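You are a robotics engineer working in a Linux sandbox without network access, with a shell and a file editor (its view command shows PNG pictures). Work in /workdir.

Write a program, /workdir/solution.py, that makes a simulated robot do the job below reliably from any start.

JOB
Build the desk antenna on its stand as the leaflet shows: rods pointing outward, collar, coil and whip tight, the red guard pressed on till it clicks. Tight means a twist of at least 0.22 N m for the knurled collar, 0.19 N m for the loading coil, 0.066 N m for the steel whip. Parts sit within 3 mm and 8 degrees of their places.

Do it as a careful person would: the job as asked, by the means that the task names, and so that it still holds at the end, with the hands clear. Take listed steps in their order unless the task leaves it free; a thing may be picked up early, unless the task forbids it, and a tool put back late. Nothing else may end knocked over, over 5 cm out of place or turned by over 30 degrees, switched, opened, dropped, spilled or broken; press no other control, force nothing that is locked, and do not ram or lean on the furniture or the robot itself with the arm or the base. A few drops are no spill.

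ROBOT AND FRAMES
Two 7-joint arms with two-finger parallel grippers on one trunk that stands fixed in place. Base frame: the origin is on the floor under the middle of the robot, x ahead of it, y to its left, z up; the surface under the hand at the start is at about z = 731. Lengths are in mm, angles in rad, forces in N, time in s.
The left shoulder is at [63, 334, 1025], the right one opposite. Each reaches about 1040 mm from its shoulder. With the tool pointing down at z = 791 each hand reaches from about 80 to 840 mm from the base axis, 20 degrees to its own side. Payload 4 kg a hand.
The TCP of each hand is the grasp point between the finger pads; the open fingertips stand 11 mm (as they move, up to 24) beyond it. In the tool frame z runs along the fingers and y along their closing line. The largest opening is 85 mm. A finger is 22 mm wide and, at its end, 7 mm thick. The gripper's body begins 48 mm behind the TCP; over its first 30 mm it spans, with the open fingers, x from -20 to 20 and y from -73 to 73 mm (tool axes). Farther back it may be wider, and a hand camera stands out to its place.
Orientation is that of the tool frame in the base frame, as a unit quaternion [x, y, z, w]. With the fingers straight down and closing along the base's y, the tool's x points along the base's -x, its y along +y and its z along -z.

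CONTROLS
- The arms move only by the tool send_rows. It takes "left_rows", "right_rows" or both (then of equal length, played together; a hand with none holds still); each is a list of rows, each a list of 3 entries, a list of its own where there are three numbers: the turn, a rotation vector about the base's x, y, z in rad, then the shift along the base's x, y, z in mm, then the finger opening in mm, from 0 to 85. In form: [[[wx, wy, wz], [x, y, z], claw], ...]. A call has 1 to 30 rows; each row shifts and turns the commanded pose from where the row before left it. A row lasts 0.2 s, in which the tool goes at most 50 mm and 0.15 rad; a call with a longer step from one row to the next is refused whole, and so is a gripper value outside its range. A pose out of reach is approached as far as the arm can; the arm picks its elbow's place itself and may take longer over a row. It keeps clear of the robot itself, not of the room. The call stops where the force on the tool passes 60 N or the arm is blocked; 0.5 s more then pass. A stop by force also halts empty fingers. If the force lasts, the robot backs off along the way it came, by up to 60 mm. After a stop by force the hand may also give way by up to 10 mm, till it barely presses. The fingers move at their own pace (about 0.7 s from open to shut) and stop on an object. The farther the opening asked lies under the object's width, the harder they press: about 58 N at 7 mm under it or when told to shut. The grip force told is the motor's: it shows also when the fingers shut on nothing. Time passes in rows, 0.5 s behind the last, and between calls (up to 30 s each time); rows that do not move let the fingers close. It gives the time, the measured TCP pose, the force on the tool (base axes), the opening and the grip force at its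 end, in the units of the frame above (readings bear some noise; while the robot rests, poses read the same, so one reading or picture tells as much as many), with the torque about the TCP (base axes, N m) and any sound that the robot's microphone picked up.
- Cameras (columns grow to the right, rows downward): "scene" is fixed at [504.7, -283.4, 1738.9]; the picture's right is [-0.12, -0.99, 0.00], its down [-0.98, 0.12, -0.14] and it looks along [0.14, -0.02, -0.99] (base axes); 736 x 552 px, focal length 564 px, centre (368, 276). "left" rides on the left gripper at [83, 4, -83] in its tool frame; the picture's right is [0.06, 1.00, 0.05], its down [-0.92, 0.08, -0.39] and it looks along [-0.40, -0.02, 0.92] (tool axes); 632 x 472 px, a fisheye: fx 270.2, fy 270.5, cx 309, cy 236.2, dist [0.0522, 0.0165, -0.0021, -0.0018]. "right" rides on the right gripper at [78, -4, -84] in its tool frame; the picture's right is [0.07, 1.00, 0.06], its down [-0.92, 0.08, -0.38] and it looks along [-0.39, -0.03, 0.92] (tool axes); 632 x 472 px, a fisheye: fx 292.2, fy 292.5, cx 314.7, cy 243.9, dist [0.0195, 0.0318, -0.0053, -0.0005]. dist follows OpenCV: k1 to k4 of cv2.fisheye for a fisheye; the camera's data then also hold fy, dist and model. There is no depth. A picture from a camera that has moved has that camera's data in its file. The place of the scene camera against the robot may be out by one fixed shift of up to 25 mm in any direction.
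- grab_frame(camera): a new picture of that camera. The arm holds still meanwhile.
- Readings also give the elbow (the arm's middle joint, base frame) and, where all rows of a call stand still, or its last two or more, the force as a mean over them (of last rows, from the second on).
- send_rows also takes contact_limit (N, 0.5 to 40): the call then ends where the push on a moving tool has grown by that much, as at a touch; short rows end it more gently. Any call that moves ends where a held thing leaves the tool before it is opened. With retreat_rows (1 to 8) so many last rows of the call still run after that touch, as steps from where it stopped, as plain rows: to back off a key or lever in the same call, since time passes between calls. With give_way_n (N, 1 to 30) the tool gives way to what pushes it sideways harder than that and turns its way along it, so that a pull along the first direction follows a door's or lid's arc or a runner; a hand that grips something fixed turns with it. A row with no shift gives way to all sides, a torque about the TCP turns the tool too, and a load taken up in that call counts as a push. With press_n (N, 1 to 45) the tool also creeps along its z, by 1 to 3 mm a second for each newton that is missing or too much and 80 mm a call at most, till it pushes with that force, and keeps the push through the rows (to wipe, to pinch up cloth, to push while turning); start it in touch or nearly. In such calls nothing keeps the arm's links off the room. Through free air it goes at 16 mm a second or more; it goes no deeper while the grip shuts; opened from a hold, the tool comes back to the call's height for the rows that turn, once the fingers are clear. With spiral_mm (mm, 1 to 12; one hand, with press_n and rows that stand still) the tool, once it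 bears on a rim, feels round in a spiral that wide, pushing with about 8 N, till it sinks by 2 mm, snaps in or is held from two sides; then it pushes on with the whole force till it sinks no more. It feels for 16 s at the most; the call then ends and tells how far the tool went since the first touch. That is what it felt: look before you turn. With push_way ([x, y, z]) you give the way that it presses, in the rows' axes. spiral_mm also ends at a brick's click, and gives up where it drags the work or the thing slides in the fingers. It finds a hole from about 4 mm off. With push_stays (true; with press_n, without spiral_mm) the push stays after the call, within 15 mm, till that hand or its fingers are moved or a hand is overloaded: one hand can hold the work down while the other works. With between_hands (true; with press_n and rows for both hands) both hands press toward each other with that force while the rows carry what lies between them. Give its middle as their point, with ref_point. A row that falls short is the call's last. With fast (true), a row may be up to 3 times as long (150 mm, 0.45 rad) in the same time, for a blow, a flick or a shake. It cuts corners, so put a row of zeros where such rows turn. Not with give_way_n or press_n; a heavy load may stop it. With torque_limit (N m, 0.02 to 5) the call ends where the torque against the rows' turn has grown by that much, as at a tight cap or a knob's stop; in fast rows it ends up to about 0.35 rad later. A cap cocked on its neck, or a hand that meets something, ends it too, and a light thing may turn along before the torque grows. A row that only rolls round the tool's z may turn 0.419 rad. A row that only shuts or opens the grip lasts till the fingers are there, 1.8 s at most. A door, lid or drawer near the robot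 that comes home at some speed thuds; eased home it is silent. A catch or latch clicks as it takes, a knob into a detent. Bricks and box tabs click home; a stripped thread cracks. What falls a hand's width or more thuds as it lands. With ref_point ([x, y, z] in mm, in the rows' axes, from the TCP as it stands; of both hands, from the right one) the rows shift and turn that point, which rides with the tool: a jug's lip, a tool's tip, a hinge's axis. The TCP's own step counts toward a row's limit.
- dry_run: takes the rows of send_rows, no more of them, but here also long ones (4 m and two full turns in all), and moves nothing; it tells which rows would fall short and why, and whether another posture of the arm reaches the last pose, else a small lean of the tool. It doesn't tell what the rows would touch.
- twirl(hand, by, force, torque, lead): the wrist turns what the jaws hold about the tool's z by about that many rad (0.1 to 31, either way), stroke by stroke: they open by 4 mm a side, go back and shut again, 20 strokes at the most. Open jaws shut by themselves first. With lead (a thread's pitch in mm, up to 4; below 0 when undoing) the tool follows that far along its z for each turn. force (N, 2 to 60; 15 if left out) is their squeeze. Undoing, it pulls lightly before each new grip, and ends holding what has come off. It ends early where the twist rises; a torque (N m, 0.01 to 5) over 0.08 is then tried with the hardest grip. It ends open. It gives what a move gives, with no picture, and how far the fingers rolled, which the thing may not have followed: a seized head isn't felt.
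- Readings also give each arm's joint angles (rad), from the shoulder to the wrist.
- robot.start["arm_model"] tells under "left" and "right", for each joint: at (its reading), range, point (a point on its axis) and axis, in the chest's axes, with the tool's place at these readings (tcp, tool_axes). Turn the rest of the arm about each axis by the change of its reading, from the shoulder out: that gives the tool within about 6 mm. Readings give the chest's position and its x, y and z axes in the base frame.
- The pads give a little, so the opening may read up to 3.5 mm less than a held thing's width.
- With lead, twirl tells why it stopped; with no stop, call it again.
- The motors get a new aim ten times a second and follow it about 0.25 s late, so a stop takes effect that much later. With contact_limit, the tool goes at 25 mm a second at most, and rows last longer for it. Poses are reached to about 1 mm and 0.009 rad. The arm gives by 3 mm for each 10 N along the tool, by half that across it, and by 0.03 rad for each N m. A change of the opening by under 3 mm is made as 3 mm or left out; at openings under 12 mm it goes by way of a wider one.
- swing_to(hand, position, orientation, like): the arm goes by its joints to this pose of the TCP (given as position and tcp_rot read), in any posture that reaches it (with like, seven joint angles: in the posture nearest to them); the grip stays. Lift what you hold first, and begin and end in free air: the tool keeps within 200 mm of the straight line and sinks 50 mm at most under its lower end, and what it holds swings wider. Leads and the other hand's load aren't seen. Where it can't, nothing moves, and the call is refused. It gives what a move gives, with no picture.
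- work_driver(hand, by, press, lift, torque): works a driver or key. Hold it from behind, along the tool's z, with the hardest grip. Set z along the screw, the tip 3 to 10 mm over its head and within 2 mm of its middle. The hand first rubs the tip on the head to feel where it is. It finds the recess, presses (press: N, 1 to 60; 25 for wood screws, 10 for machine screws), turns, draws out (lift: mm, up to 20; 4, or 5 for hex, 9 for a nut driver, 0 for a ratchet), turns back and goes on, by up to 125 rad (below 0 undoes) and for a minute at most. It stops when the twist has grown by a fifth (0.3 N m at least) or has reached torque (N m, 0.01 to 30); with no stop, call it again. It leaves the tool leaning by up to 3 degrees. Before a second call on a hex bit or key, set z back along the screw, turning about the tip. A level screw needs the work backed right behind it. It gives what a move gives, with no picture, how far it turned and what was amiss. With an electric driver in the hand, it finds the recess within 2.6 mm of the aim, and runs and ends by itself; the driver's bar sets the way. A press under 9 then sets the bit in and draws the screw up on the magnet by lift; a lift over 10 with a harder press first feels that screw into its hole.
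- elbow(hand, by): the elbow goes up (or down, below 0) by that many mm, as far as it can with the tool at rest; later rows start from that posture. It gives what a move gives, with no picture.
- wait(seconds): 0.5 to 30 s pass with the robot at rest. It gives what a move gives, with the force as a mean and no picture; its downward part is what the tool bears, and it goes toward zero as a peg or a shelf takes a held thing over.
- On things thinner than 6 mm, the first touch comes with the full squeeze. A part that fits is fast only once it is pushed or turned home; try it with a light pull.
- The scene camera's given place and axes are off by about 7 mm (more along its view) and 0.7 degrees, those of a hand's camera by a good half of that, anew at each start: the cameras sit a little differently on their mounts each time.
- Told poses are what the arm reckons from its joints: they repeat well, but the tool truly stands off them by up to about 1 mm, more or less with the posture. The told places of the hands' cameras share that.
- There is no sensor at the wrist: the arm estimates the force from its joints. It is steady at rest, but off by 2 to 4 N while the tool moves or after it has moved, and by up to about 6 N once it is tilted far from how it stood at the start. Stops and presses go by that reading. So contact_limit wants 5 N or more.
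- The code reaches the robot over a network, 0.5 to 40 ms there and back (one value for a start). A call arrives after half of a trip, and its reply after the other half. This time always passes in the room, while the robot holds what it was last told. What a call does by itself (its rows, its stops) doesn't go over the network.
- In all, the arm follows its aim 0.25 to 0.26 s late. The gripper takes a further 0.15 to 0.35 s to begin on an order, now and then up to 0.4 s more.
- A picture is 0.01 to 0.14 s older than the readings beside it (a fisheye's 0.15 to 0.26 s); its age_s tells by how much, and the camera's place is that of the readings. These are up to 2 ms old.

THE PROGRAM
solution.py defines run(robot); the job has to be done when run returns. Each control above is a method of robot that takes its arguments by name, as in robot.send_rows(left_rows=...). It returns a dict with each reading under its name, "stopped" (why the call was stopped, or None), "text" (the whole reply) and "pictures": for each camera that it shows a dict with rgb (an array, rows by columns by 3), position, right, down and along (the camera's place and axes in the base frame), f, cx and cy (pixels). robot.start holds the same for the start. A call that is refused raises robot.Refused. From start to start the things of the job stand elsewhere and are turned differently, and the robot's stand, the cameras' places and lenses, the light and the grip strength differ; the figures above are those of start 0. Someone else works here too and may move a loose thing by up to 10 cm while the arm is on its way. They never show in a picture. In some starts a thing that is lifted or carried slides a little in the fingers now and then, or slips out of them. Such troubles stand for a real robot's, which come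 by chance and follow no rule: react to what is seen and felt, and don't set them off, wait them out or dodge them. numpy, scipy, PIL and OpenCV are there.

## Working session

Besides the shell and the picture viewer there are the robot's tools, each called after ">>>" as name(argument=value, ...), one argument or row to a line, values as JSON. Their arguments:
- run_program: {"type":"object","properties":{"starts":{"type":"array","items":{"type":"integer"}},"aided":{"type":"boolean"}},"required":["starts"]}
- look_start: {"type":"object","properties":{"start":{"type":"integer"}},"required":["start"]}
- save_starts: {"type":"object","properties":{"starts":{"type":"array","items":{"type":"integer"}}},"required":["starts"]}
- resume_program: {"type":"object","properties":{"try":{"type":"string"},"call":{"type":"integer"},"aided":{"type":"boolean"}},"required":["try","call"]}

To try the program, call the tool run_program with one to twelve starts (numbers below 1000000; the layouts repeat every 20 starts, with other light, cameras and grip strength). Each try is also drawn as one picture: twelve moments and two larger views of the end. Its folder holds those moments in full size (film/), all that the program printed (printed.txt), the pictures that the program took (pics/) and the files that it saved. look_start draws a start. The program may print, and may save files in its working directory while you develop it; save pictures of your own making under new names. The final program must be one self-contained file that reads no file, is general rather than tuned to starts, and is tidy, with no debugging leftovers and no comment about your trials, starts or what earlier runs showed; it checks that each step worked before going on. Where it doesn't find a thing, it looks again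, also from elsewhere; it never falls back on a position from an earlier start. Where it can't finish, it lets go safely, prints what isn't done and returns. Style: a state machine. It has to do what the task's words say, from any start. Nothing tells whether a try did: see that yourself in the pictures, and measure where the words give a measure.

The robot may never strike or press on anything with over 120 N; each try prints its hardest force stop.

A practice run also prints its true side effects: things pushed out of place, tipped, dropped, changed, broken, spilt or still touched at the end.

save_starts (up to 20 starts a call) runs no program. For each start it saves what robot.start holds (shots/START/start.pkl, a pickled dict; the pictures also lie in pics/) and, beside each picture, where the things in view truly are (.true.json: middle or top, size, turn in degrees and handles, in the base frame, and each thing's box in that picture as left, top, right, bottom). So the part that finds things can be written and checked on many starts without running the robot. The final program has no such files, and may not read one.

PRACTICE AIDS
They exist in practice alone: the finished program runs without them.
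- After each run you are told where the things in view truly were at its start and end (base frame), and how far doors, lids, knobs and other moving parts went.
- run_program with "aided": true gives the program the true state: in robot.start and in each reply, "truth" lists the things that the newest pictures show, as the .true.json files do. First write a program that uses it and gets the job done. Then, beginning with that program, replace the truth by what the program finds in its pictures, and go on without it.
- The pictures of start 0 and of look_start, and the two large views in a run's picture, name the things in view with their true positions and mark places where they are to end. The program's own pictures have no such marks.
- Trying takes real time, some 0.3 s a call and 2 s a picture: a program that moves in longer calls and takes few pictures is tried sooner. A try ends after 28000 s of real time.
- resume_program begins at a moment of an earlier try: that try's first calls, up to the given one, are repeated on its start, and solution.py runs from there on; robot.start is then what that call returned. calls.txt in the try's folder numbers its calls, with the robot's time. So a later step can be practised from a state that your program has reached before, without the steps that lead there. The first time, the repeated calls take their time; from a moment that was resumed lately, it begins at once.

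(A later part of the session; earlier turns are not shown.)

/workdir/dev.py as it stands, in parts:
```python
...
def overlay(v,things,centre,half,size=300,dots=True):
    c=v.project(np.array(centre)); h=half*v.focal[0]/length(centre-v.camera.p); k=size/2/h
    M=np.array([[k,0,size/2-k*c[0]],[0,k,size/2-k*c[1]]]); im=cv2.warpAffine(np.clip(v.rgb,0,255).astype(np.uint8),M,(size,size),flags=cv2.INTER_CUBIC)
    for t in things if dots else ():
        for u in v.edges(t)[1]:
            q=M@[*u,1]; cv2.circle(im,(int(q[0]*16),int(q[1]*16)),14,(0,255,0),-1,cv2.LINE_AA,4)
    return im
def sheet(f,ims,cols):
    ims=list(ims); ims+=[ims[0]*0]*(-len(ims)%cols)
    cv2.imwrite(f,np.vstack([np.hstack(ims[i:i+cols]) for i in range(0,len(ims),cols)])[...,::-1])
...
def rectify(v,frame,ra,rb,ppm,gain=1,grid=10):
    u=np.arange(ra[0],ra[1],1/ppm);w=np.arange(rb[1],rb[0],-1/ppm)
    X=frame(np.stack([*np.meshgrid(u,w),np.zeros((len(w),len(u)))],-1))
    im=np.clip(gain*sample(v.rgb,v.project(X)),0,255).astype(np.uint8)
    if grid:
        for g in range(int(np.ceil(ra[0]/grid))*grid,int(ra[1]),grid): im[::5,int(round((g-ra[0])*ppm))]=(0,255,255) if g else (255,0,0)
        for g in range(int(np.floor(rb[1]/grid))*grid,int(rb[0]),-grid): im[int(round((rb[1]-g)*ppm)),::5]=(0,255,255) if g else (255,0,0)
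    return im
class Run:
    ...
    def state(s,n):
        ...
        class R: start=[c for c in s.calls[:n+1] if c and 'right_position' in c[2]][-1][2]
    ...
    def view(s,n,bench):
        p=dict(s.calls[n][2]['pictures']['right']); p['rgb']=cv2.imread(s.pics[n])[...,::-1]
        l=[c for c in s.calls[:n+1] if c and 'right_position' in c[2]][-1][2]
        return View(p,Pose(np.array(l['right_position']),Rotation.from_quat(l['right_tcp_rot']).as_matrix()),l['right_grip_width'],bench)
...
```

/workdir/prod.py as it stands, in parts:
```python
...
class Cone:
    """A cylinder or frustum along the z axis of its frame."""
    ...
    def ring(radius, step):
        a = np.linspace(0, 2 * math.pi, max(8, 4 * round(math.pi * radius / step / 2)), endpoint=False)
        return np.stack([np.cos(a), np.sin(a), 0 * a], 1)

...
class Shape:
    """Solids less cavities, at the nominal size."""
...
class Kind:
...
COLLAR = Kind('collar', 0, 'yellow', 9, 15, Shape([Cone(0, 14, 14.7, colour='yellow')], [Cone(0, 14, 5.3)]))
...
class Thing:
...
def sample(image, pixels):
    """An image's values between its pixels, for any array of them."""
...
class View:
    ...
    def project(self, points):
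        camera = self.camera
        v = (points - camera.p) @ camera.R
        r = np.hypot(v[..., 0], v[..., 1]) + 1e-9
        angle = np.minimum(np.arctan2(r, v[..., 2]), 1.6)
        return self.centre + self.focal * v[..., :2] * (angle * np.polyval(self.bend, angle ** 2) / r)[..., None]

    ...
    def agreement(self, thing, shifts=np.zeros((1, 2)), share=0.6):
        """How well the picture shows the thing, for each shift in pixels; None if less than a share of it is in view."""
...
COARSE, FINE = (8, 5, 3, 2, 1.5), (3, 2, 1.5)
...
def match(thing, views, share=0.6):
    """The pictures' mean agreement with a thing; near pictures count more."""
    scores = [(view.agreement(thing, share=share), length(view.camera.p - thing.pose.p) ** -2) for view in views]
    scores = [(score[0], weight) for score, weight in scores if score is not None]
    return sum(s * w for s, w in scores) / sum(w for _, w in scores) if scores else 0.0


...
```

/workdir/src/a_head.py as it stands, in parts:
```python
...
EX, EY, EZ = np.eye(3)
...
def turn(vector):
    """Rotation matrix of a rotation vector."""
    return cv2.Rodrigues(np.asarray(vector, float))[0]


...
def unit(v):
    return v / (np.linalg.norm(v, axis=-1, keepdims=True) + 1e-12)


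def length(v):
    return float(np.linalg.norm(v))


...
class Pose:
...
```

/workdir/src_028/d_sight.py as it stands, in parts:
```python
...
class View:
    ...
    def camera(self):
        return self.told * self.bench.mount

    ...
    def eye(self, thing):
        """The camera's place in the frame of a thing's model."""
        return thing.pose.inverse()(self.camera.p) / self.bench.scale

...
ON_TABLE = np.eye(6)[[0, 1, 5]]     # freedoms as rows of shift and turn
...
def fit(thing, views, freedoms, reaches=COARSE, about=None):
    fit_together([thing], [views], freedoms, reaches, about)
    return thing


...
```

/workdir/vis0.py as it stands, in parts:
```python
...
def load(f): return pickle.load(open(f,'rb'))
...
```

View /workdir/v/flip.png

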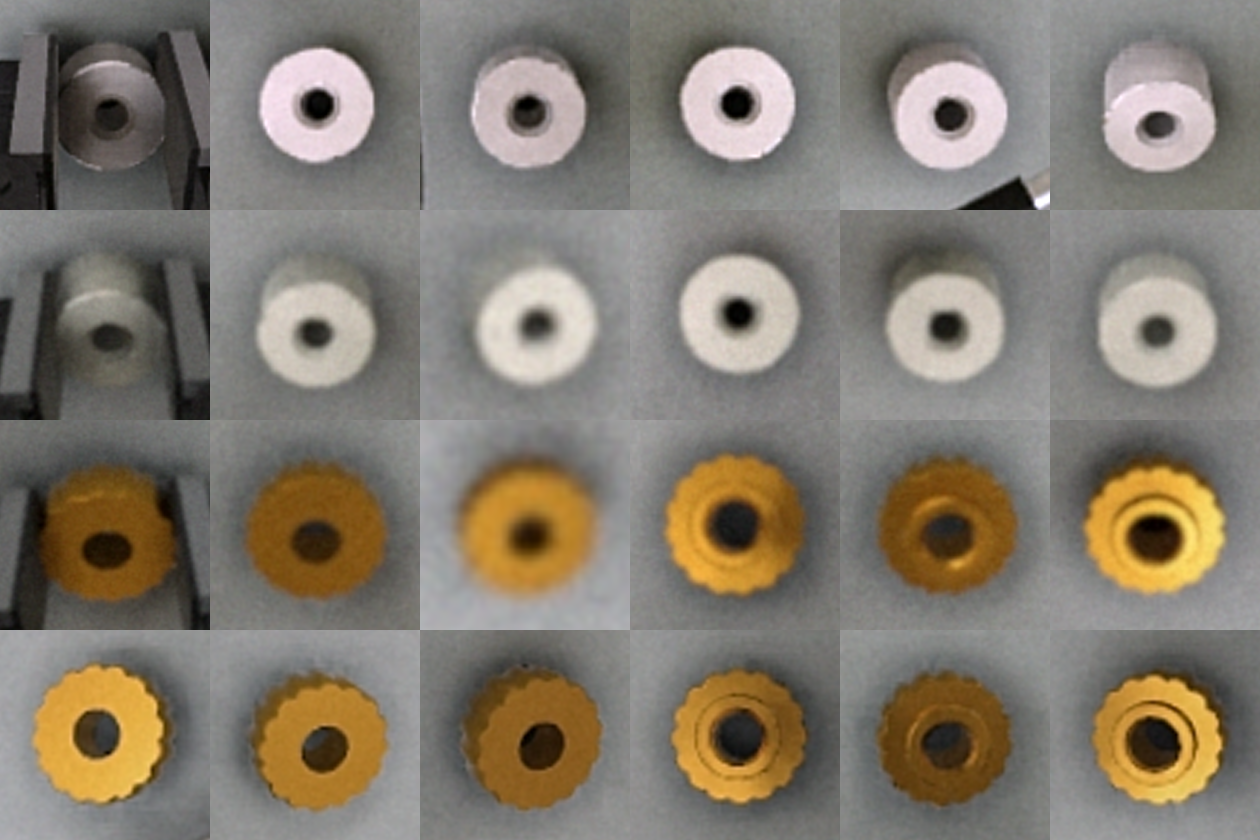

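```bash
cd /workdir && cat > t57.py <<'E'
from dev import *
import re
out={}
for d in sorted(glob.glob('runs/0[12]*')):
    if not os.path.exists(d+'/replies.pkl') or not os.path.exists(d+'/snap'): continue
    try: R=Run(d[5:])
    except Exception as e: continue
    for n in R.pics:
        p=R.calls[n][2]['pictures'].get('right')
        if not p: continue
        for t in R.calls[n][2].get('truth') or []:
            if t['name'] in('knurled collar','copper sleeve') and t['foot_top_z'][0]<750:
                v=np.array(t['centre'])-p['position']
                if unit(v)@p['along']>0.9 and 150<length(v)<235: out.setdefault((t['name'],round(t['tilt']/90)),[]).append((d[5:],n,round(length(v)),t['centre'],t['yaw'],t['tilt']))
pickle.dump(out,open('v/flips.pkl','wb'))
for k,l in out.items(): print(k,len(l),sorted({x[0] for x in l}) if k[1] else '')
E
python3 t57.py; sed -n '/^def orient/,/^def rests/p' src/e_find.py; sed -n '/^def evidence/,/^def /p' src/[de]_*.py; cat src/b_shapes.py
```

```text
('copper sleeve', 0) 122 
('knurled collar', 0) 121 
('copper sleeve', 1) 15 ['026_start18', '028_start102', '028_start111']
('knurled collar', 2) 8 ['028_start106', '028_start108']
def orient(thing, views, freedoms):
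    """Fits a round part both ways round, and keeps the way that the pictures show."""
    both = [fit_over_table(one, views, freedoms) for one in (reversed_copy(thing, views[0].bench), thing)]
    judges = {HUB: evidence, **({GUARD: outline_match, COIL: stud_match} if abs(thing.pose.R[2, 2]) < 0.7 else {})}
    thing.pose = max(both, key=lambda one: judges.get(one.kind, match)(one, views)).pose


def rests(kind):
def evidence(thing, views):
    """Like the match, but each further edge that shows counts for the thing."""
    return (match(thing, views) - SEEN) * sum(len(view.edges(thing)[0]) for view in views)


def fit_over_table(thing, views, freedoms, reaches=COARSE):
# ---------------------------------------------------------------- solid models

class Cone:
    """A cylinder or frustum along the z axis of its frame."""

    def __init__(self, z0, z1, r0, r1=None, colour=None, rims=(0, 1), frame=Pose(np.zeros(3))):
        self.z = np.array([z0, z1], float)
        self.r = np.array([r0, r0 if r1 is None else r1], float)
        self.colour, self.rims, self.frame = colour, rims, frame
        self.slope = (self.r[1] - self.r[0]) / (z1 - z0)

    def holds(self, points, margin):
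        x, y, z = np.moveaxis((points - self.frame.p) @ self.frame.R, -1, 0)
        radius = self.r[0] + self.slope * (z - self.z[0]) + margin
        return (z > self.z[0] - margin) & (z < self.z[1] + margin) & (x * x + y * y < radius ** 2)

    @staticmethod
    def ring(radius, step):
        a = np.linspace(0, 2 * math.pi, max(8, 4 * round(math.pi * radius / step / 2)), endpoint=False)
        return np.stack([np.cos(a), np.sin(a), 0 * a], 1)

    def creases(self, step):
        for end in self.rims:
            out = self.ring(self.r[end], step)
            yield self.frame(out * self.r[end] + EZ * self.z[end]), np.cross(EZ, out) @ self.frame.R.T

    def outlines(self, eye, step):
        eye = (eye - self.frame.p) @ self.frame.R
        cosine = (self.r[0] + self.slope * (eye[2] - self.z[0])) / (math.hypot(*eye[:2]) + 1e-9)
        count = int((self.z[1] - self.z[0]) / step)
        if abs(cosine) < 0.98 and count:
            for side in (-1, 1):
                out = level(bearing(eye) + side * math.acos(cosine))
                a, b = self.frame(np.outer(self.r, out) + np.outer(self.z, EZ))
                yield a + np.outer((np.arange(count) + 0.5) / count, b - a), np.tile(unit(b - a), (count, 1))

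    def skin(self, step):
        for t in np.linspace(0.05, 0.95, int((self.z[1] - self.z[0]) / step) + 2):
            z, r = self.z @ [1 - t, t], self.r @ [1 - t, t]
            out = self.ring(r, step)
            yield self.frame(out * r + EZ * z), unit(out - EZ * self.slope) @ self.frame.R.T
        for end, sign in ((0, -1), (1, 1)):
            for r in np.arange(self.r[end] - 1.2, 0, -step):
                out = self.ring(r, step)
                yield self.frame(out * r + EZ * self.z[end]), np.tile(sign * self.frame.R[:, 2], (len(out), 1))


class Box:
    def __init__(self, low, high, colour=None, sharp=True):
        self.low, self.high = np.minimum(low, high).astype(float), np.maximum(low, high).astype(float)
        self.colour, self.sharp = colour, sharp

    def holds(self, points, margin):
        return ((points > self.low - margin) & (points < self.high + margin)).all(-1)

    def ticks(self, axis, step):
        count = max(2, int((self.high[axis] - self.low[axis]) / step))
        return np.linspace(self.low[axis] + 1.5, self.high[axis] - 1.5, count)

    def lattice(self, free, step):
        ticks = [self.ticks(i, step) if i in free else [self.low[i], self.high[i]] for i in range(3)]
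        return np.stack(np.meshgrid(*ticks), -1).reshape(-1, 3)

    def creases(self, step):
        for axis in range(3 * self.sharp):
            points = self.lattice([axis], step)
            yield points, np.tile(np.eye(3)[axis], (len(points), 1))

    def outlines(self, eye, step):
        return ()

    def skin(self, step):
        for axis in range(3):
            points = self.lattice({0, 1, 2} - {axis}, step)
            yield points, np.outer(np.where(points[:, axis] > self.low[axis], 1.0, -1.0), np.eye(3)[axis])


def joined(pairs):
    pairs = list(pairs)
    return tuple(np.concatenate(column) for column in zip(*pairs))


class Shape:
    """Solids less cavities, at the nominal size."""

    def __init__(self, solids, cavities=(), step=2.0):
        self.solids, self.cavities, self.step = solids, cavities, step
        points, along = joined(pair for s in (*solids, *cavities) for pair in s.creases(step))
        real = ~self.hollow(points, -0.3)
        self.creases = points[real], along[real]
        points, normals, colours = joined((p, n, np.full(len(p), s.colour or '', 'U8'))
                                          for s in solids for p, n in s.skin(1.5 * step))
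        real = ~self.hollow(points, 0.3) & ~self.holds(points + 0.3 * normals, 0)
        self.skin, self.normals, self.colours = points[real], normals[real], colours[real]
        self.hull = np.vstack([self.skin, self.creases[0]])
        self.low, self.high = self.hull.min(0), self.hull.max(0)
        self.middle = (self.low + self.high) / 2
        self.radius = float(np.linalg.norm(self.hull - self.middle, axis=1).max())
        self.marks = np.cumsum(0.7 * 1.1 ** np.arange(40))
        self.marks = self.marks[self.marks < 2 * self.radius]

    def hollow(self, points, margin):
        inside = np.zeros(points.shape[:-1], bool)
        for cavity in self.cavities:
            inside |= cavity.holds(points, margin)
        return inside

    def holds(self, points, margin):
        return np.any([s.holds(points, margin) for s in self.solids], 0) & ~self.hollow(points, 0.01 - margin)

    def in_sight(self, points, eye):
        rays = points[:, None] + unit(eye - points)[:, None] * self.marks[:, None]
        return ~self.holds(rays, -0.08).any(1)

    def edges(self, eye):
        """Points and directions of the edges that show from the eye."""
        points, along = joined([self.creases, *(pair for s in self.solids for pair in s.outlines(eye, self.step))])
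        seen = self.in_sight(points, eye)
        return points[seen], along[seen]

    def faces(self, eye, count=80):
        """Some coloured surface points that show from the eye, with their colours."""
        chosen = np.flatnonzero(((unit(eye - self.skin) * self.normals).sum(1) > 0.45) & (self.colours != ''))
        chosen = chosen[::len(chosen) // count + 1]
        chosen = chosen[self.in_sight(self.skin[chosen], eye)]
        return self.skin[chosen], self.colours[chosen]
```

```bash
cd /workdir && cat > t58.py <<'E'
from dev import *
out=pickle.load(open('v/flips.pkl','rb')); ims=[]; Rs={}
def R(n):
    if n not in Rs: r=Run(n); Rs[n]=r,r.state(len(r.calls)-1).bench
    return Rs[n]
for name,n,d,c,yaw,tilt in out['knurled collar',2][:8]:
    r,b=R(name); v=r.view(n,b); th=fit(Thing(COLLAR,Pose(np.array([c[0],c[1],b.table]))),[v],ON_TABLE,(3,2,1.5))
    ims.append(rectify(v,Pose(th.pose.p+14*b.scale*EZ,np.eye(3)*b.scale),(-20,20),(-20,20),7.5,grid=5)); print(name,n,unit(v.camera.p-c))
for name,n,d,c,yaw,tilt in out['copper sleeve',1][::2]:
    r,b=R(name); ims.append(overlay(r.view(n,b),[],np.array(c),40,300))
sheet('v/flip2.png',ims,4)
E
python3 t58.py; sed -n 1,300p src/d_sight.py
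```

```text
028_start106 277 [-0.21  0.34  0.91]
028_start106 281 [-0.04 -0.42  0.91]
028_start106 284 [-0.08 -0.05  1.  ]
028_start106 289 [-0.21  0.44  0.88]
028_start108 473 [-0.01  0.33  0.94]
028_start108 476 [-0.05 -0.34  0.94]
028_start108 479 [-0.06 -0.06  1.  ]
028_start108 484 [-0.22  0.45  0.87]

# ---------------------------------------------------------------- pictures

TABLE_GREY = 160.0                      # pictures are balanced so that the table has this grey
BENCH_X, BENCH_Y = (250, 960), (-1050, 170)


def within_bench(x, y):
    return (x > BENCH_X[0]) & (x < BENCH_X[1]) & (y > BENCH_Y[0]) & (y < BENCH_Y[1])


def fingertip(opening):
    """How far the fingertips stand beyond the TCP."""
    return 24 - 57 * (1 - math.sqrt(1 - ((opening / 2 - 6) / 57) ** 2))


def finger_boxes(opening):
    tip, half = fingertip(opening), opening / 2
    for side in (-1, 1):
        yield Box([-11, side * half, tip - 38], [11, side * (half + 7.5), tip])
        yield Box([-11, side * half, tip - 38], [11, side * (half + 14), tip - 7])
        yield Box([-19, side * half, tip - 52], [19, side * (half + 32), tip - 34])


@dataclass
class Bench:
    """What has to be measured before anything can be placed."""
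    mount: Pose = Pose(np.zeros(3))     # the camera's true pose against its told one
    table: float = 735.0
    scale: float = 1.0


def sample(image, pixels):
    """An image's values between its pixels, for any array of them."""
    count = pixels.size // 2
    grid = np.zeros((count // 256 + 1, 256, 2), np.float32)
    grid.reshape(-1, 2)[:count] = pixels.reshape(-1, 2)
    values = cv2.remap(image, grid, None, cv2.INTER_LINEAR, borderMode=cv2.BORDER_REPLICATE)
    return values.reshape(-1, *image.shape[2:])[:count].reshape(pixels.shape[:-1] + image.shape[2:])


def grain_of(rgb):
    """The direction of a picture's edges as a doubled angle, of length 0 (none) to 1 (sharp)."""
    soft = cv2.GaussianBlur(rgb, (0, 0), 0.6)
    dx, dy = (cv2.Sobel(soft, cv2.CV_32F, i, 1 - i, scale=1 / 8) for i in (1, 0))
    doubled = np.dstack([(dx * dx - dy * dy).sum(2), 2 * (dx * dy).sum(2)])
    power = (dx * dx + dy * dy).sum(2)
    return doubled / (0.5 * power + 0.5 * cv2.dilate(power, np.ones((3, 3))) + 60)[..., None]


class View:
    """A picture of the hand's fisheye camera."""

    def __init__(self, picture, tool, opening, bench):
        self.told = Pose(np.array(picture['position'], float),
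                         np.array([picture['right'], picture['down'], picture['along']], float).T)
        self.tool, self.opening, self.bench = tool, opening, bench
        self.focal = np.array([picture['f'], picture['fy']])
        self.centre = np.array([picture['cx'], picture['cy']])
        self.bend = np.r_[np.array(picture['dist'])[::-1], 1.0]
        self.rgb = np.asarray(picture['rgb'], np.float32)
        self.masked_for = None
        black = np.linalg.norm(np.argwhere(self.rgb[:100].max(-1) < 6)[:, ::-1] - self.centre, axis=1)
        self.lens_radius = int(np.percentile(np.r_[black[black > 290], 340], 2))
        self.rgb *= TABLE_GREY / self.table_colour()

    def table_colour(self):
        pixels = np.argwhere(self.clear[::8, ::8])[:, ::-1] * 8
        x, y, _ = self.on_level(pixels, self.bench.table).T
        colours = self.rgb[pixels[:, 1], pixels[:, 0]]
        inside = within_bench(x, y)
        colours = colours[inside] if inside.sum() > 100 else colours
        brightness = colours.sum(1)
        return np.median(colours[brightness > 0.6 * np.percentile(brightness, 70)], 0) + 1e-3

    def on_level(self, pixels, z):
        rays, origin = self.rays(pixels), self.camera.p
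        return origin + rays * (z - origin[2]) / np.minimum(rays[..., 2:], -1e-3)

    @property
    def camera(self):
        return self.told * self.bench.mount

    def project(self, points):
        camera = self.camera
        v = (points - camera.p) @ camera.R
        r = np.hypot(v[..., 0], v[..., 1]) + 1e-9
        angle = np.minimum(np.arctan2(r, v[..., 2]), 1.6)
        return self.centre + self.focal * v[..., :2] * (angle * np.polyval(self.bend, angle ** 2) / r)[..., None]

    def rays(self, pixels):
        v = (pixels - self.centre) / self.focal
        r = np.linalg.norm(v, axis=-1, keepdims=True) + 1e-9
        table = np.linspace(0, 1.6, 200)
        angle = np.interp(r, table * np.polyval(self.bend, table ** 2), table)
        return np.concatenate([v / r * np.sin(angle), np.cos(angle)], -1) @ self.camera.R.T

    @property
    def clear(self):
        """1 where the room shows, 0 on the fingers and beyond the lens's circle."""
        if self.masked_for is not self.bench.mount:
            self.masked_for = self.bench.mount
            mask = np.zeros(self.rgb.shape[:2], np.uint8)
            cv2.circle(mask, tuple(map(int, self.centre)), self.lens_radius, 1, -1)
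            for box in (*finger_boxes(self.opening), Box([-20, -75, -75], [20, 0, -48]), Box([-20, 0, -75], [20, 75, -48])):
                outline = self.project(self.tool(np.vstack([joined(box.creases(6))[0], box.lattice((), 1)])))
                cv2.fillConvexPoly(mask, cv2.convexHull(outline.astype(np.int32)), 0)
            self.mask = cv2.erode(mask, np.ones((9, 9), np.uint8), borderValue=0)
        return self.mask

    def without(self, things):
        """The same picture with some things blanked out, as they hide what is behind them."""
        mask = self.clear.copy()
        for thing in things:
            for solid in thing.kind.shape.solids:
                outline = self.project(thing.pose(joined(solid.skin(4))[0] * self.bench.scale))
                outline = cv2.convexHull(np.round(outline).astype(np.int32))
                cv2.fillConvexPoly(mask, outline, 0)
                cv2.polylines(mask, [outline], True, 0, 5)
        other = copy.copy(self)
        other.mask = mask
        return other

    def eye(self, thing):
        """The camera's place in the frame of a thing's model."""
        return thing.pose.inverse()(self.camera.p) / self.bench.scale

    def edges(self, thing):
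        """A thing's visible edges: points in the room, their pixels, and the normals there."""
        points, along = thing.kind.shape.edges(self.eye(thing))
        points = thing.pose(points * self.bench.scale)
        pixels = self.project(points)
        tangents = self.project(points + 0.1 * along @ thing.pose.R.T) - pixels
        keep = sample(self.clear, pixels) > 0
        return points[keep], pixels[keep], unit(tangents[keep])[:, ::-1] * [1, -1]

    def contrast(self, pixels, normals, offsets):
        """The strength of the picture's edges across the normals, at offsets along them."""
        spots = pixels[:, None] + normals[:, None] * offsets[:, None]
        across, beside = 0.6 * normals[:, None], normals[:, None, ::-1] * [1, -1]
        ahead = sum(sample(self.rgb, spots + across + k * beside) for k in (-1, 0, 1)) / 3
        behind = sum(sample(self.rgb, spots - across + k * beside) for k in (-1, 0, 1)) / 3
        return np.linalg.norm(ahead - behind, axis=-1)

    def nearest_edges(self, pixels, normals, reach):
        """Offsets along the normals to the picture's edges, and how much each counts."""
        offsets = np.arange(-math.ceil(2 * reach) - 1, math.ceil(2 * reach) + 2) / 2
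        strength = self.contrast(pixels, normals, offsets)
        before, here, after = strength[:, :-2], strength[:, 1:-1], strength[:, 2:]
        merit = (here >= before) * (here > after) * here ** 0.7 * np.exp(-(offsets[1:-1] / reach) ** 2)
        best = np.arange(len(pixels)), merit.argmax(1)
        a, b, c = before[best], here[best], after[best]
        offset = offsets[1:-1][best[1]] + np.clip(0.25 * (c - a) / (2 * b - a - c + 1e-6), -0.5, 0.5)
        return offset, (merit[best] > 0) * b ** 2 / (b ** 2 + 25 ** 2)

    @cached_property
    def grain(self):
        return grain_of(self.rgb)

    @cached_property
    def bare(self):
        """1 where the picture shows the bare table: the wide, smooth, grey area."""
        shade = np.log(cv2.GaussianBlur(self.rgb, (0, 0), 1.0) + 12)
        slope = np.sqrt(sum((cv2.Sobel(shade, cv2.CV_32F, i, 1 - i, scale=1 / 8) ** 2).mean(2) for i in (0, 1)))
        plain = (np.ptp(shade, axis=2) < 0.14) & (self.rgb.max(2) > 0.55 * TABLE_GREY) & (self.clear > 0)
        smooth = cv2.erode((plain & (slope < 0.022)).astype(np.uint8), np.ones((5, 5), np.uint8))
        count, labels = cv2.connectedComponents(smooth, connectivity=4)
        pixels = np.argwhere(smooth[::4, ::4]) * 4
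        x, y, _ = self.on_level(pixels[:, ::-1], self.bench.table).T
        areas = 16 * np.bincount(labels[tuple(pixels[within_bench(x, y)].T)], minlength=count)
        return cv2.dilate((areas > 9000)[labels].astype(np.uint8), np.ones((5, 5), np.uint8))

    def agreement(self, thing, shifts=np.zeros((1, 2)), share=0.6):
        """How well the picture shows the thing, for each shift in pixels; None if less than a share of it is in view."""
        shape, eye = thing.kind.shape, self.eye(thing)
        if sample(self.clear, self.project(thing.pose(shape.skin[::9] * self.bench.scale))).mean() < share:
            return None
        _, pixels, normals = self.edges(thing)
        if len(pixels) < 8:
            return None
        doubled = np.stack([normals[:, 0] ** 2 - normals[:, 1] ** 2, 2 * normals[:, 0] * normals[:, 1]], 1)
        score = np.maximum((sample(self.grain, pixels + shifts[:, None]) * doubled).sum(2).mean(1), 0)
        points, colours = shape.faces(eye)
        pixels = self.project(thing.pose(points * self.bench.scale))
        clear = sample(self.clear, pixels) > 0
        for colour in set(colours[clear]):
            chosen = clear & (colours == colour)
            seen = sample(self.rgb, pixels[chosen] + shifts[:, None])
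            score *= (likeness(colour, seen).mean(1) + 0.02) ** (0.7 * chosen.sum() / clear.sum())
        return score


def ramp(value, zero, one):
    return np.clip((value - zero) / (one - zero), 0, 1)


HUES = {'yellow': (78, 25), 'copper': (45, 30), 'wound': (36, 40), 'red': (8, 45), 'blue': (-140, 50)}


def likeness(colour, rgb):
    """How far balanced pixels are of a named colour, from 0 to 1."""
    red, green, blue = np.moveaxis(np.log(rgb + 12), -1, 0)
    chroma, value = np.hypot(red - green, green - blue), rgb.max(-1) / TABLE_GREY
    if colour in HUES:
        hue, spread = HUES[colour]
        off = wrap(np.arctan2(green - blue, red - green) - hue * DEG) / (spread * DEG)
        return ramp(chroma, 0.15, 0.45) * np.exp(-off ** 4)
    shade = {'black': ramp(value, 0.75, 0.5), 'grey': ramp(value, 0.25, 0.45) * ramp(value, 1.05, 0.8),
             'pale': ramp(value, 0.4, 1.0), 'steel': ramp(red - blue + ramp(value, 1.2, 3), 0.02, 0.08) * ramp(value, 0.3, 0.55)}
    return ramp(chroma, 0.4, 0.2) * shade[colour]


# ---------------------------------------------------------------- fitting models to pictures

ON_TABLE = np.eye(6)[[0, 1, 5]]     # freedoms as rows of shift and turn
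UPRIGHT = np.eye(6)[[0, 1, 2, 5]]
ANYHOW = np.eye(6)
RISING, SPINNING = np.eye(6)[[2]], np.eye(6)[[5]]
COARSE, FINE = (8, 5, 3, 2, 1.5), (3, 2, 1.5)


def edge_terms(view, thing, reach):
    """Edge points, the pixels that each moves by per mm, the pixels it should move by, and weights."""
    points, pixels, normals = view.edges(thing)
    if len(points) < 8:
        return None
    offsets, weights = view.nearest_edges(pixels, normals, reach)
    rates = np.stack([((view.project(points + 0.05 * e) - pixels) * normals).sum(1) / 0.05 for e in np.eye(3)], 1)
    return points, rates, offsets, weights


def robust_step(jacobian, offsets, weights, reach, stiffness):
    step = np.zeros(jacobian.shape[1])
    for width in np.geomspace(reach, max(0.2 * reach, 0.45), 5):
        w = weights / (1 + ((offsets - jacobian @ step) / width) ** 2) ** 2
        step = np.linalg.solve((jacobian.T * w) @ jacobian + np.diag(stiffness), (jacobian.T * w) @ offsets)
    return step


def twist_rates(points, rates, about):
    return np.hstack([rates, np.cross(points - about, rates)])


def moved(pose, twist, about):
    return pose.turned(turn(twist[3:]), about).shifted(twist[:3])


def fit_together(things, sights, freedoms, reaches, about=None):
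    """Moves things as one body, within some freedoms, till their edges lie on those of their pictures."""
    stiffness = 0.1 + 30 * np.linalg.norm(freedoms[:, 3:], axis=1)
    for reach in reaches:
        terms = [edge_terms(view, thing, reach) for thing, views in zip(things, sights) for view in views]
        if any(terms):
            points, rates, offsets, weights = joined(filter(None, terms))
            pivot = points.mean(0) if about is None else about
            step = robust_step(twist_rates(points, rates, pivot) @ freedoms.T, offsets, weights, reach, stiffness)
            for thing in things:
                thing.pose = moved(thing.pose, step @ freedoms, pivot)


def fit(thing, views, freedoms, reaches=COARSE, about=None):
    fit_together([thing], [views], freedoms, reaches, about)
    return thing


def calibrate(bench, things, views, reaches, mount=True):
    """Fits the camera's mounting, the table's height, the kit's size and the things' places together."""
    stiffness = np.r_[[0.2] * 3, [2e4] * 3, 0.1, 1e3, np.tile([0.1, 0.1, 30], len(things))]
    stiffness[:6] += 0 if mount else 1e12
    for reach in reaches:
        blocks = [(np.zeros((1, len(stiffness))), np.zeros(1), np.zeros(1))]
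        for view in views:
            camera = view.camera
            for i, thing in enumerate(things):
                terms = edge_terms(view, thing, reach)
                if terms:
                    points, rates, offsets, weights = terms
                    rows = np.zeros((len(points), len(stiffness)))
                    rows[:, :6] = -twist_rates(points, rates, camera.p) @ np.kron(np.eye(2), camera.R)
                    rows[:, 6] = rates[:, 2]
                    rows[:, 7] = (rates * (points - thing.pose.p)).sum(1) / bench.scale
                    rows[:, 7] += rates[:, 2] * (thing.pose.p[2] - bench.table) / bench.scale
                    rows[:, 8 + 3 * i:11 + 3 * i] = twist_rates(points, rates, thing.pose.p) @ ON_TABLE.T
                    blocks.append((rows, offsets, weights))
        step = robust_step(*joined(blocks), reach, stiffness)
        for thing, own in zip(things, step[8:].reshape(-1, 3)):
            rise = step[6] + step[7] * (thing.pose.p[2] - bench.table) / bench.scale
            thing.pose = moved(thing.pose, own @ ON_TABLE, thing.pose.p).shifted(rise * EZ)
        bench.mount = bench.mount * Pose(step[:3], turn(step[3:6]))
        bench.table += step[6]
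        bench.scale += step[7]
```

View /workdir/v/flip2.png

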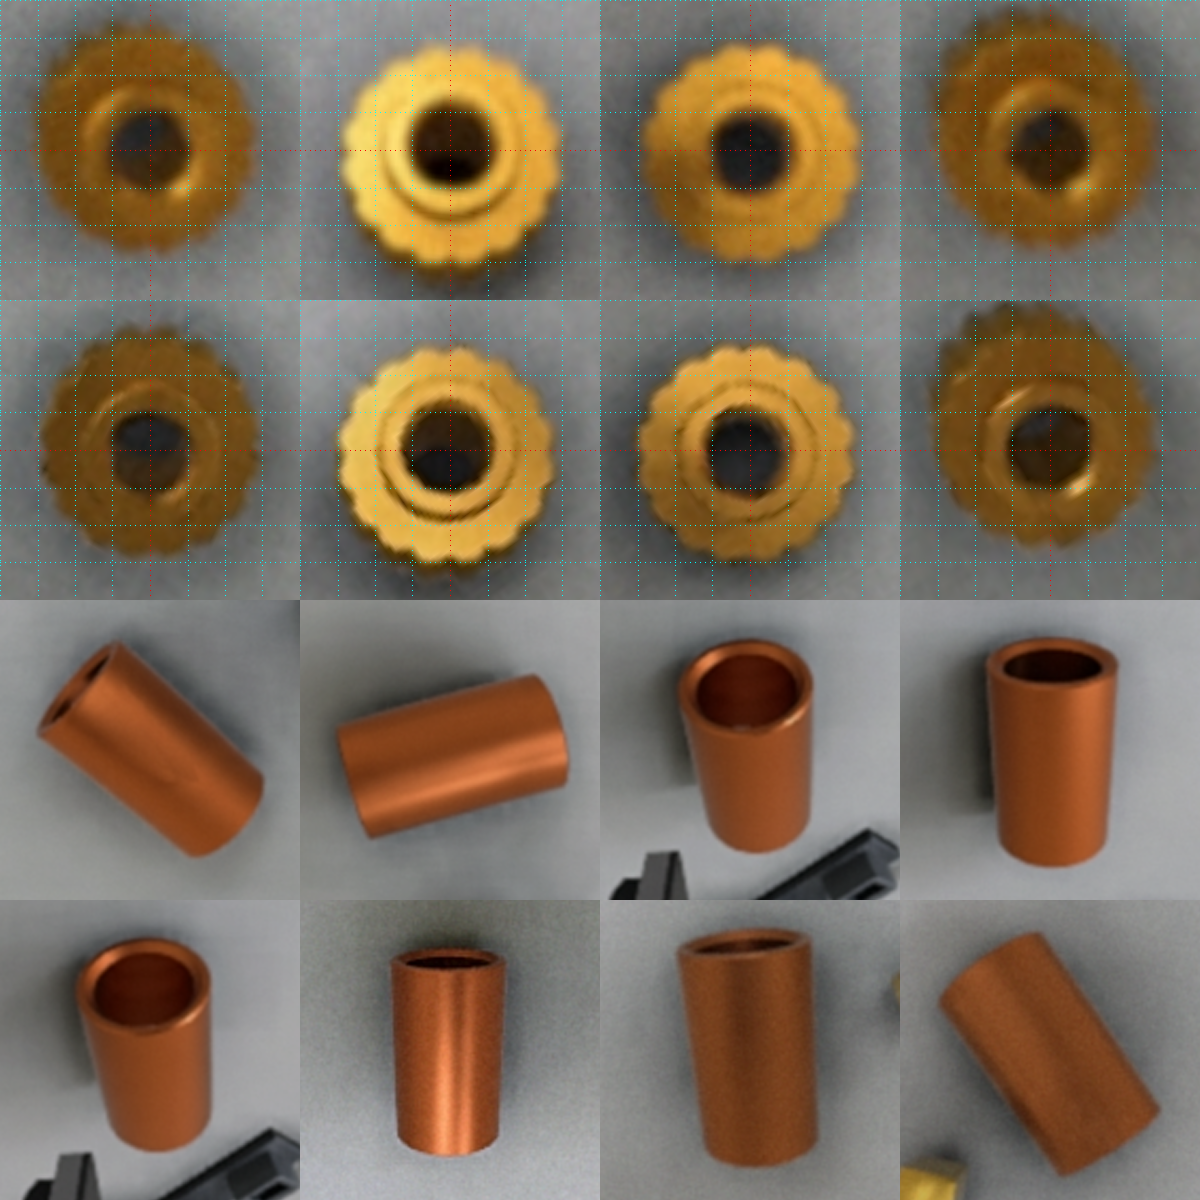

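```bash
cd /workdir && sed -n '/^def reversed_copy/,/^def orient/p' src/e_find.py; sed -n '/^def match/,/^def /p' src/[de]_*.py; cat > t59.py <<'E'
from dev import *
out=pickle.load(open('v/flips.pkl','rb')); Rs={}
def R(n):
    if n not in Rs: r=Run(n); Rs[n]=r,r.state(len(r.calls)-1).bench
    return Rs[n]
data=[]
more=[]
r,b=R('028_start101')
for n in r.pics:
    p=r.calls[n][2]['pictures']['right']
    for t in r.calls[n][2].get('truth') or []:
        v=np.array(t['centre'])-p['position']
        if t['name']=='knurled collar' and t['foot_top_z'][0]<760 and t['tilt']>150 and 140<length(v)<235: more.append(('028_start101',n,length(v),t['centre'],0,180))
for up,l in ((0,out['knurled collar',2]+more),(1,out['knurled collar',0])):
    for name,n,d,c,yaw,tilt in l:
        try: r,b=R(name); v=r.view(n,b)
        except Exception as e: continue
        th=fit(Thing(COLLAR,Pose(np.array([c[0],c[1],b.table]))),[v],ON_TABLE,(3,2,1.5))
        if v.agreement(th,share=0.95) is None: continue
        data.append((up,name,n,v,th.pose.p))
pickle.dump(data,open('v/collars.pkl','wb')); print(len(data),sum(1-d[0] for d in data))
E
python3 t59.py; cat > t60.py <<'E'
from dev import *
data=pickle.load(open('v/collars.pkl','rb')); res={}
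for up,name,n,v,p in data:
    s=v.bench.scale; radii=np.arange(7.5,11.1,0.5)
    pts=Cone.ring(9,1.2)[:,None]*radii[:,None]+13.5*EZ
    shade=np.log(sample(v.rgb,v.project(p+s*pts))[...,:2].sum(2))
    shade=ndimage.uniform_filter1d(shade,5,0,mode='wrap')
    chord=np.linspace(shade[:,0],shade[:,-1],len(radii),axis=1)
    res.setdefault(up,[]).append((np.abs(shade-chord).max(1).mean(),np.ptp(shade,axis=1).mean(),np.abs(np.diff(shade[:,::2],2)).max(1).mean()))
np.set_printoptions(precision=3)
for k in range(3):
    print('down',np.sort(np.array(res[0])[:,k])); print('up',np.sort(np.array(res[1])[:,k])[[0,len(res[1])//2,*range(-10,0)]])
E
python3 t60.py
```

```text
def reversed_copy(thing, bench):
    """A lying thing turned end for end about the middle of its body."""
    return Thing(thing.kind, thing.pose.turned(turn(math.pi * thing.pose.R[:, 0]), middle_of(thing, bench)))


def outline_match(thing, views):
    """How well the red in the pictures fills the outline of a convex thing."""
    scores = []
    for view in views:
        outline = view.project(thing.pose(thing.kind.shape.hull * view.bench.scale))
        corner = outline.min(0) - 5
        columns, rows = (4 * (outline.max(0) + 5 - corner)).astype(int)
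        inside = cv2.fillConvexPoly(np.zeros((rows, columns), np.uint8),
                                    cv2.convexHull(np.round(4 * (outline - corner)).astype(np.int32)), 1)
        rgb = sample(view.rgb, corner + np.dstack(np.meshgrid(np.arange(columns), np.arange(rows))) / 4)
        redness = (rgb[..., 0] - rgb[..., 1]) / (rgb[..., 0] + 20)
        scores.append(np.corrcoef(inside.ravel(), redness.ravel())[0, 1])
    return float(np.mean(scores))


def stud_match(thing, views):
    """How rough the picture that sees the coil most from its side is where the stud should be."""
    view = min(views, key=lambda view: abs(unit(view.eye(thing) - 48 * EZ)[2]))
    stud = thing.pose(COIL.shape.skin[COIL.shape.skin[:, 2] > 47] * view.bench.scale)
    return float(np.linalg.norm(sample(view.grain, view.project(stud)), axis=1).mean()) + 2 * match(thing, views)


def evidence(thing, views):
    """Like the match, but each further edge that shows counts for the thing."""
    return (match(thing, views) - SEEN) * sum(len(view.edges(thing)[0]) for view in views)


def fit_over_table(thing, views, freedoms, reaches=COARSE):
    """A fit that does not leave the thing sunk in the table."""
    bench = views[0].bench
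    sunk = bench.table - fit(thing, views, freedoms, reaches).pose(thing.kind.shape.hull * bench.scale)[:, 2].min()
    return fit(Thing(thing.kind, thing.pose.shifted(sunk * EZ)), views, ON_TABLE, FINE) if sunk > 2.5 else thing


def orient(thing, views, freedoms):
def match(thing, views, share=0.6):
    """The pictures' mean agreement with a thing; near pictures count more."""
    scores = [(view.agreement(thing, share=share), length(view.camera.p - thing.pose.p) ** -2) for view in views]
    scores = [(score[0], weight) for score, weight in scores if score is not None]
    return sum(s * w for s, w in scores) / sum(w for _, w in scores) if scores else 0.0


def nearest_views(views, point, count):
112 8
down [0.055 0.063 0.078 0.091 0.105 0.156 0.202 0.298]
up [0.002 0.007 0.022 0.028 0.033 0.035 0.038 0.038 0.039 0.041 0.047 0.09 ]
down [0.098 0.163 0.198 0.218 0.221 0.226 0.228 0.335]
up [0.006 0.017 0.049 0.059 0.064 0.068 0.068 0.072 0.073 0.076 0.08  0.158]
down [0.08  0.099 0.122 0.167 0.2   0.233 0.258 0.462]
up [0.002 0.009 0.026 0.031 0.038 0.039 0.041 0.041 0.041 0.044 0.054 0.105]
```

```bash
cd /workdir && cat > t61.py <<'E'
from dev import *
data=pickle.load(open('v/collars.pkl','rb'))
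for h in (0,1,1.5,2,2.5,3):
    K=Kind('collar', 0, 'yellow', 9, 15, Shape(([Cone(0,h,8.5,colour='yellow',rims=(0,))] if h else [])+[Cone(h, 14, 14.7, colour='yellow')], [Cone(0, 14, 5.3)]))
    res={}
    for up,name,n,v,p in data:
        th=Thing(K,Pose(p)) if up else Thing(K,Pose(p+14*v.bench.scale*EZ,turn(math.pi*EX)))
        res.setdefault(up,[]).append(match(fit(th,[v],ON_TABLE,FINE),[v]))
    print(h,[(round(np.mean(r),3),round(min(r),3)) for r in res.values()])
E
python3 t61.py
```

```text
0 [(np.float64(0.483), np.float64(0.368)), (np.float64(0.571), np.float64(0.218))]
1 [(np.float64(0.502), np.float64(0.439)), (np.float64(0.578), np.float64(0.213))]
1.5 [(np.float64(0.518), np.float64(0.458)), (np.float64(0.584), np.float64(0.211))]
2 [(np.float64(0.525), np.float64(0.463)), (np.float64(0.591), np.float64(0.209))]
2.5 [(np.float64(0.531), np.float64(0.468)), (np.float64(0.6), np.float64(0.217))]
3 [(np.float64(0.536), np.float64(0.47)), (np.float64(0.61), np.float64(0.203))]
```

```bash
cd /workdir && sed -i 's/for h in (0,1,1.5,2,2.5,3)/for h in (3,3.5,4,4.5,5,6,7)/' t61.py && python3 t61.py; cat > t62.py <<'E'
from dev import *
ims=[]
for name in ('028_start104','028_start102','028_start100','028_start105'):
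    R=Run(name); B=R.state(len(R.calls)-1); l=[]
    for n in R.pics:
        p=R.calls[n][2]['pictures']['right']
        for t in R.calls[n][2].get('truth') or []:
            if t['name']=='knurled collar':
                d=np.array(t['centre'])-p['position']
                if unit(d)@p['along']>0.6 and length(d)<330: l.append((-unit(d)[2]+length(d)/800,n,t['centre']))
    ims+=[overlay(R.view(n,B.bench),[],np.array(c),28,250) for a,n,c in sorted(l)[:2]]
sheet('v/flip3.png',ims,4)
E
python3 t62.py
```

```text
3 [(np.float64(0.536), np.float64(0.47)), (np.float64(0.61), np.float64(0.203))]
3.5 [(np.float64(0.54), np.float64(0.479)), (np.float64(0.618), np.float64(0.19))]
4 [(np.float64(0.536), np.float64(0.474)), (np.float64(0.623), np.float64(0.187))]
4.5 [(np.float64(0.53), np.float64(0.458)), (np.float64(0.625), np.float64(0.177))]
5 [(np.float64(0.521), np.float64(0.445)), (np.float64(0.626), np.float64(0.171))]
6 [(np.float64(0.494), np.float64(0.406)), (np.float64(0.628), np.float64(0.181))]
7 [(np.float64(0.469), np.float64(0.381)), (np.float64(0.628), np.float64(0.179))]
```

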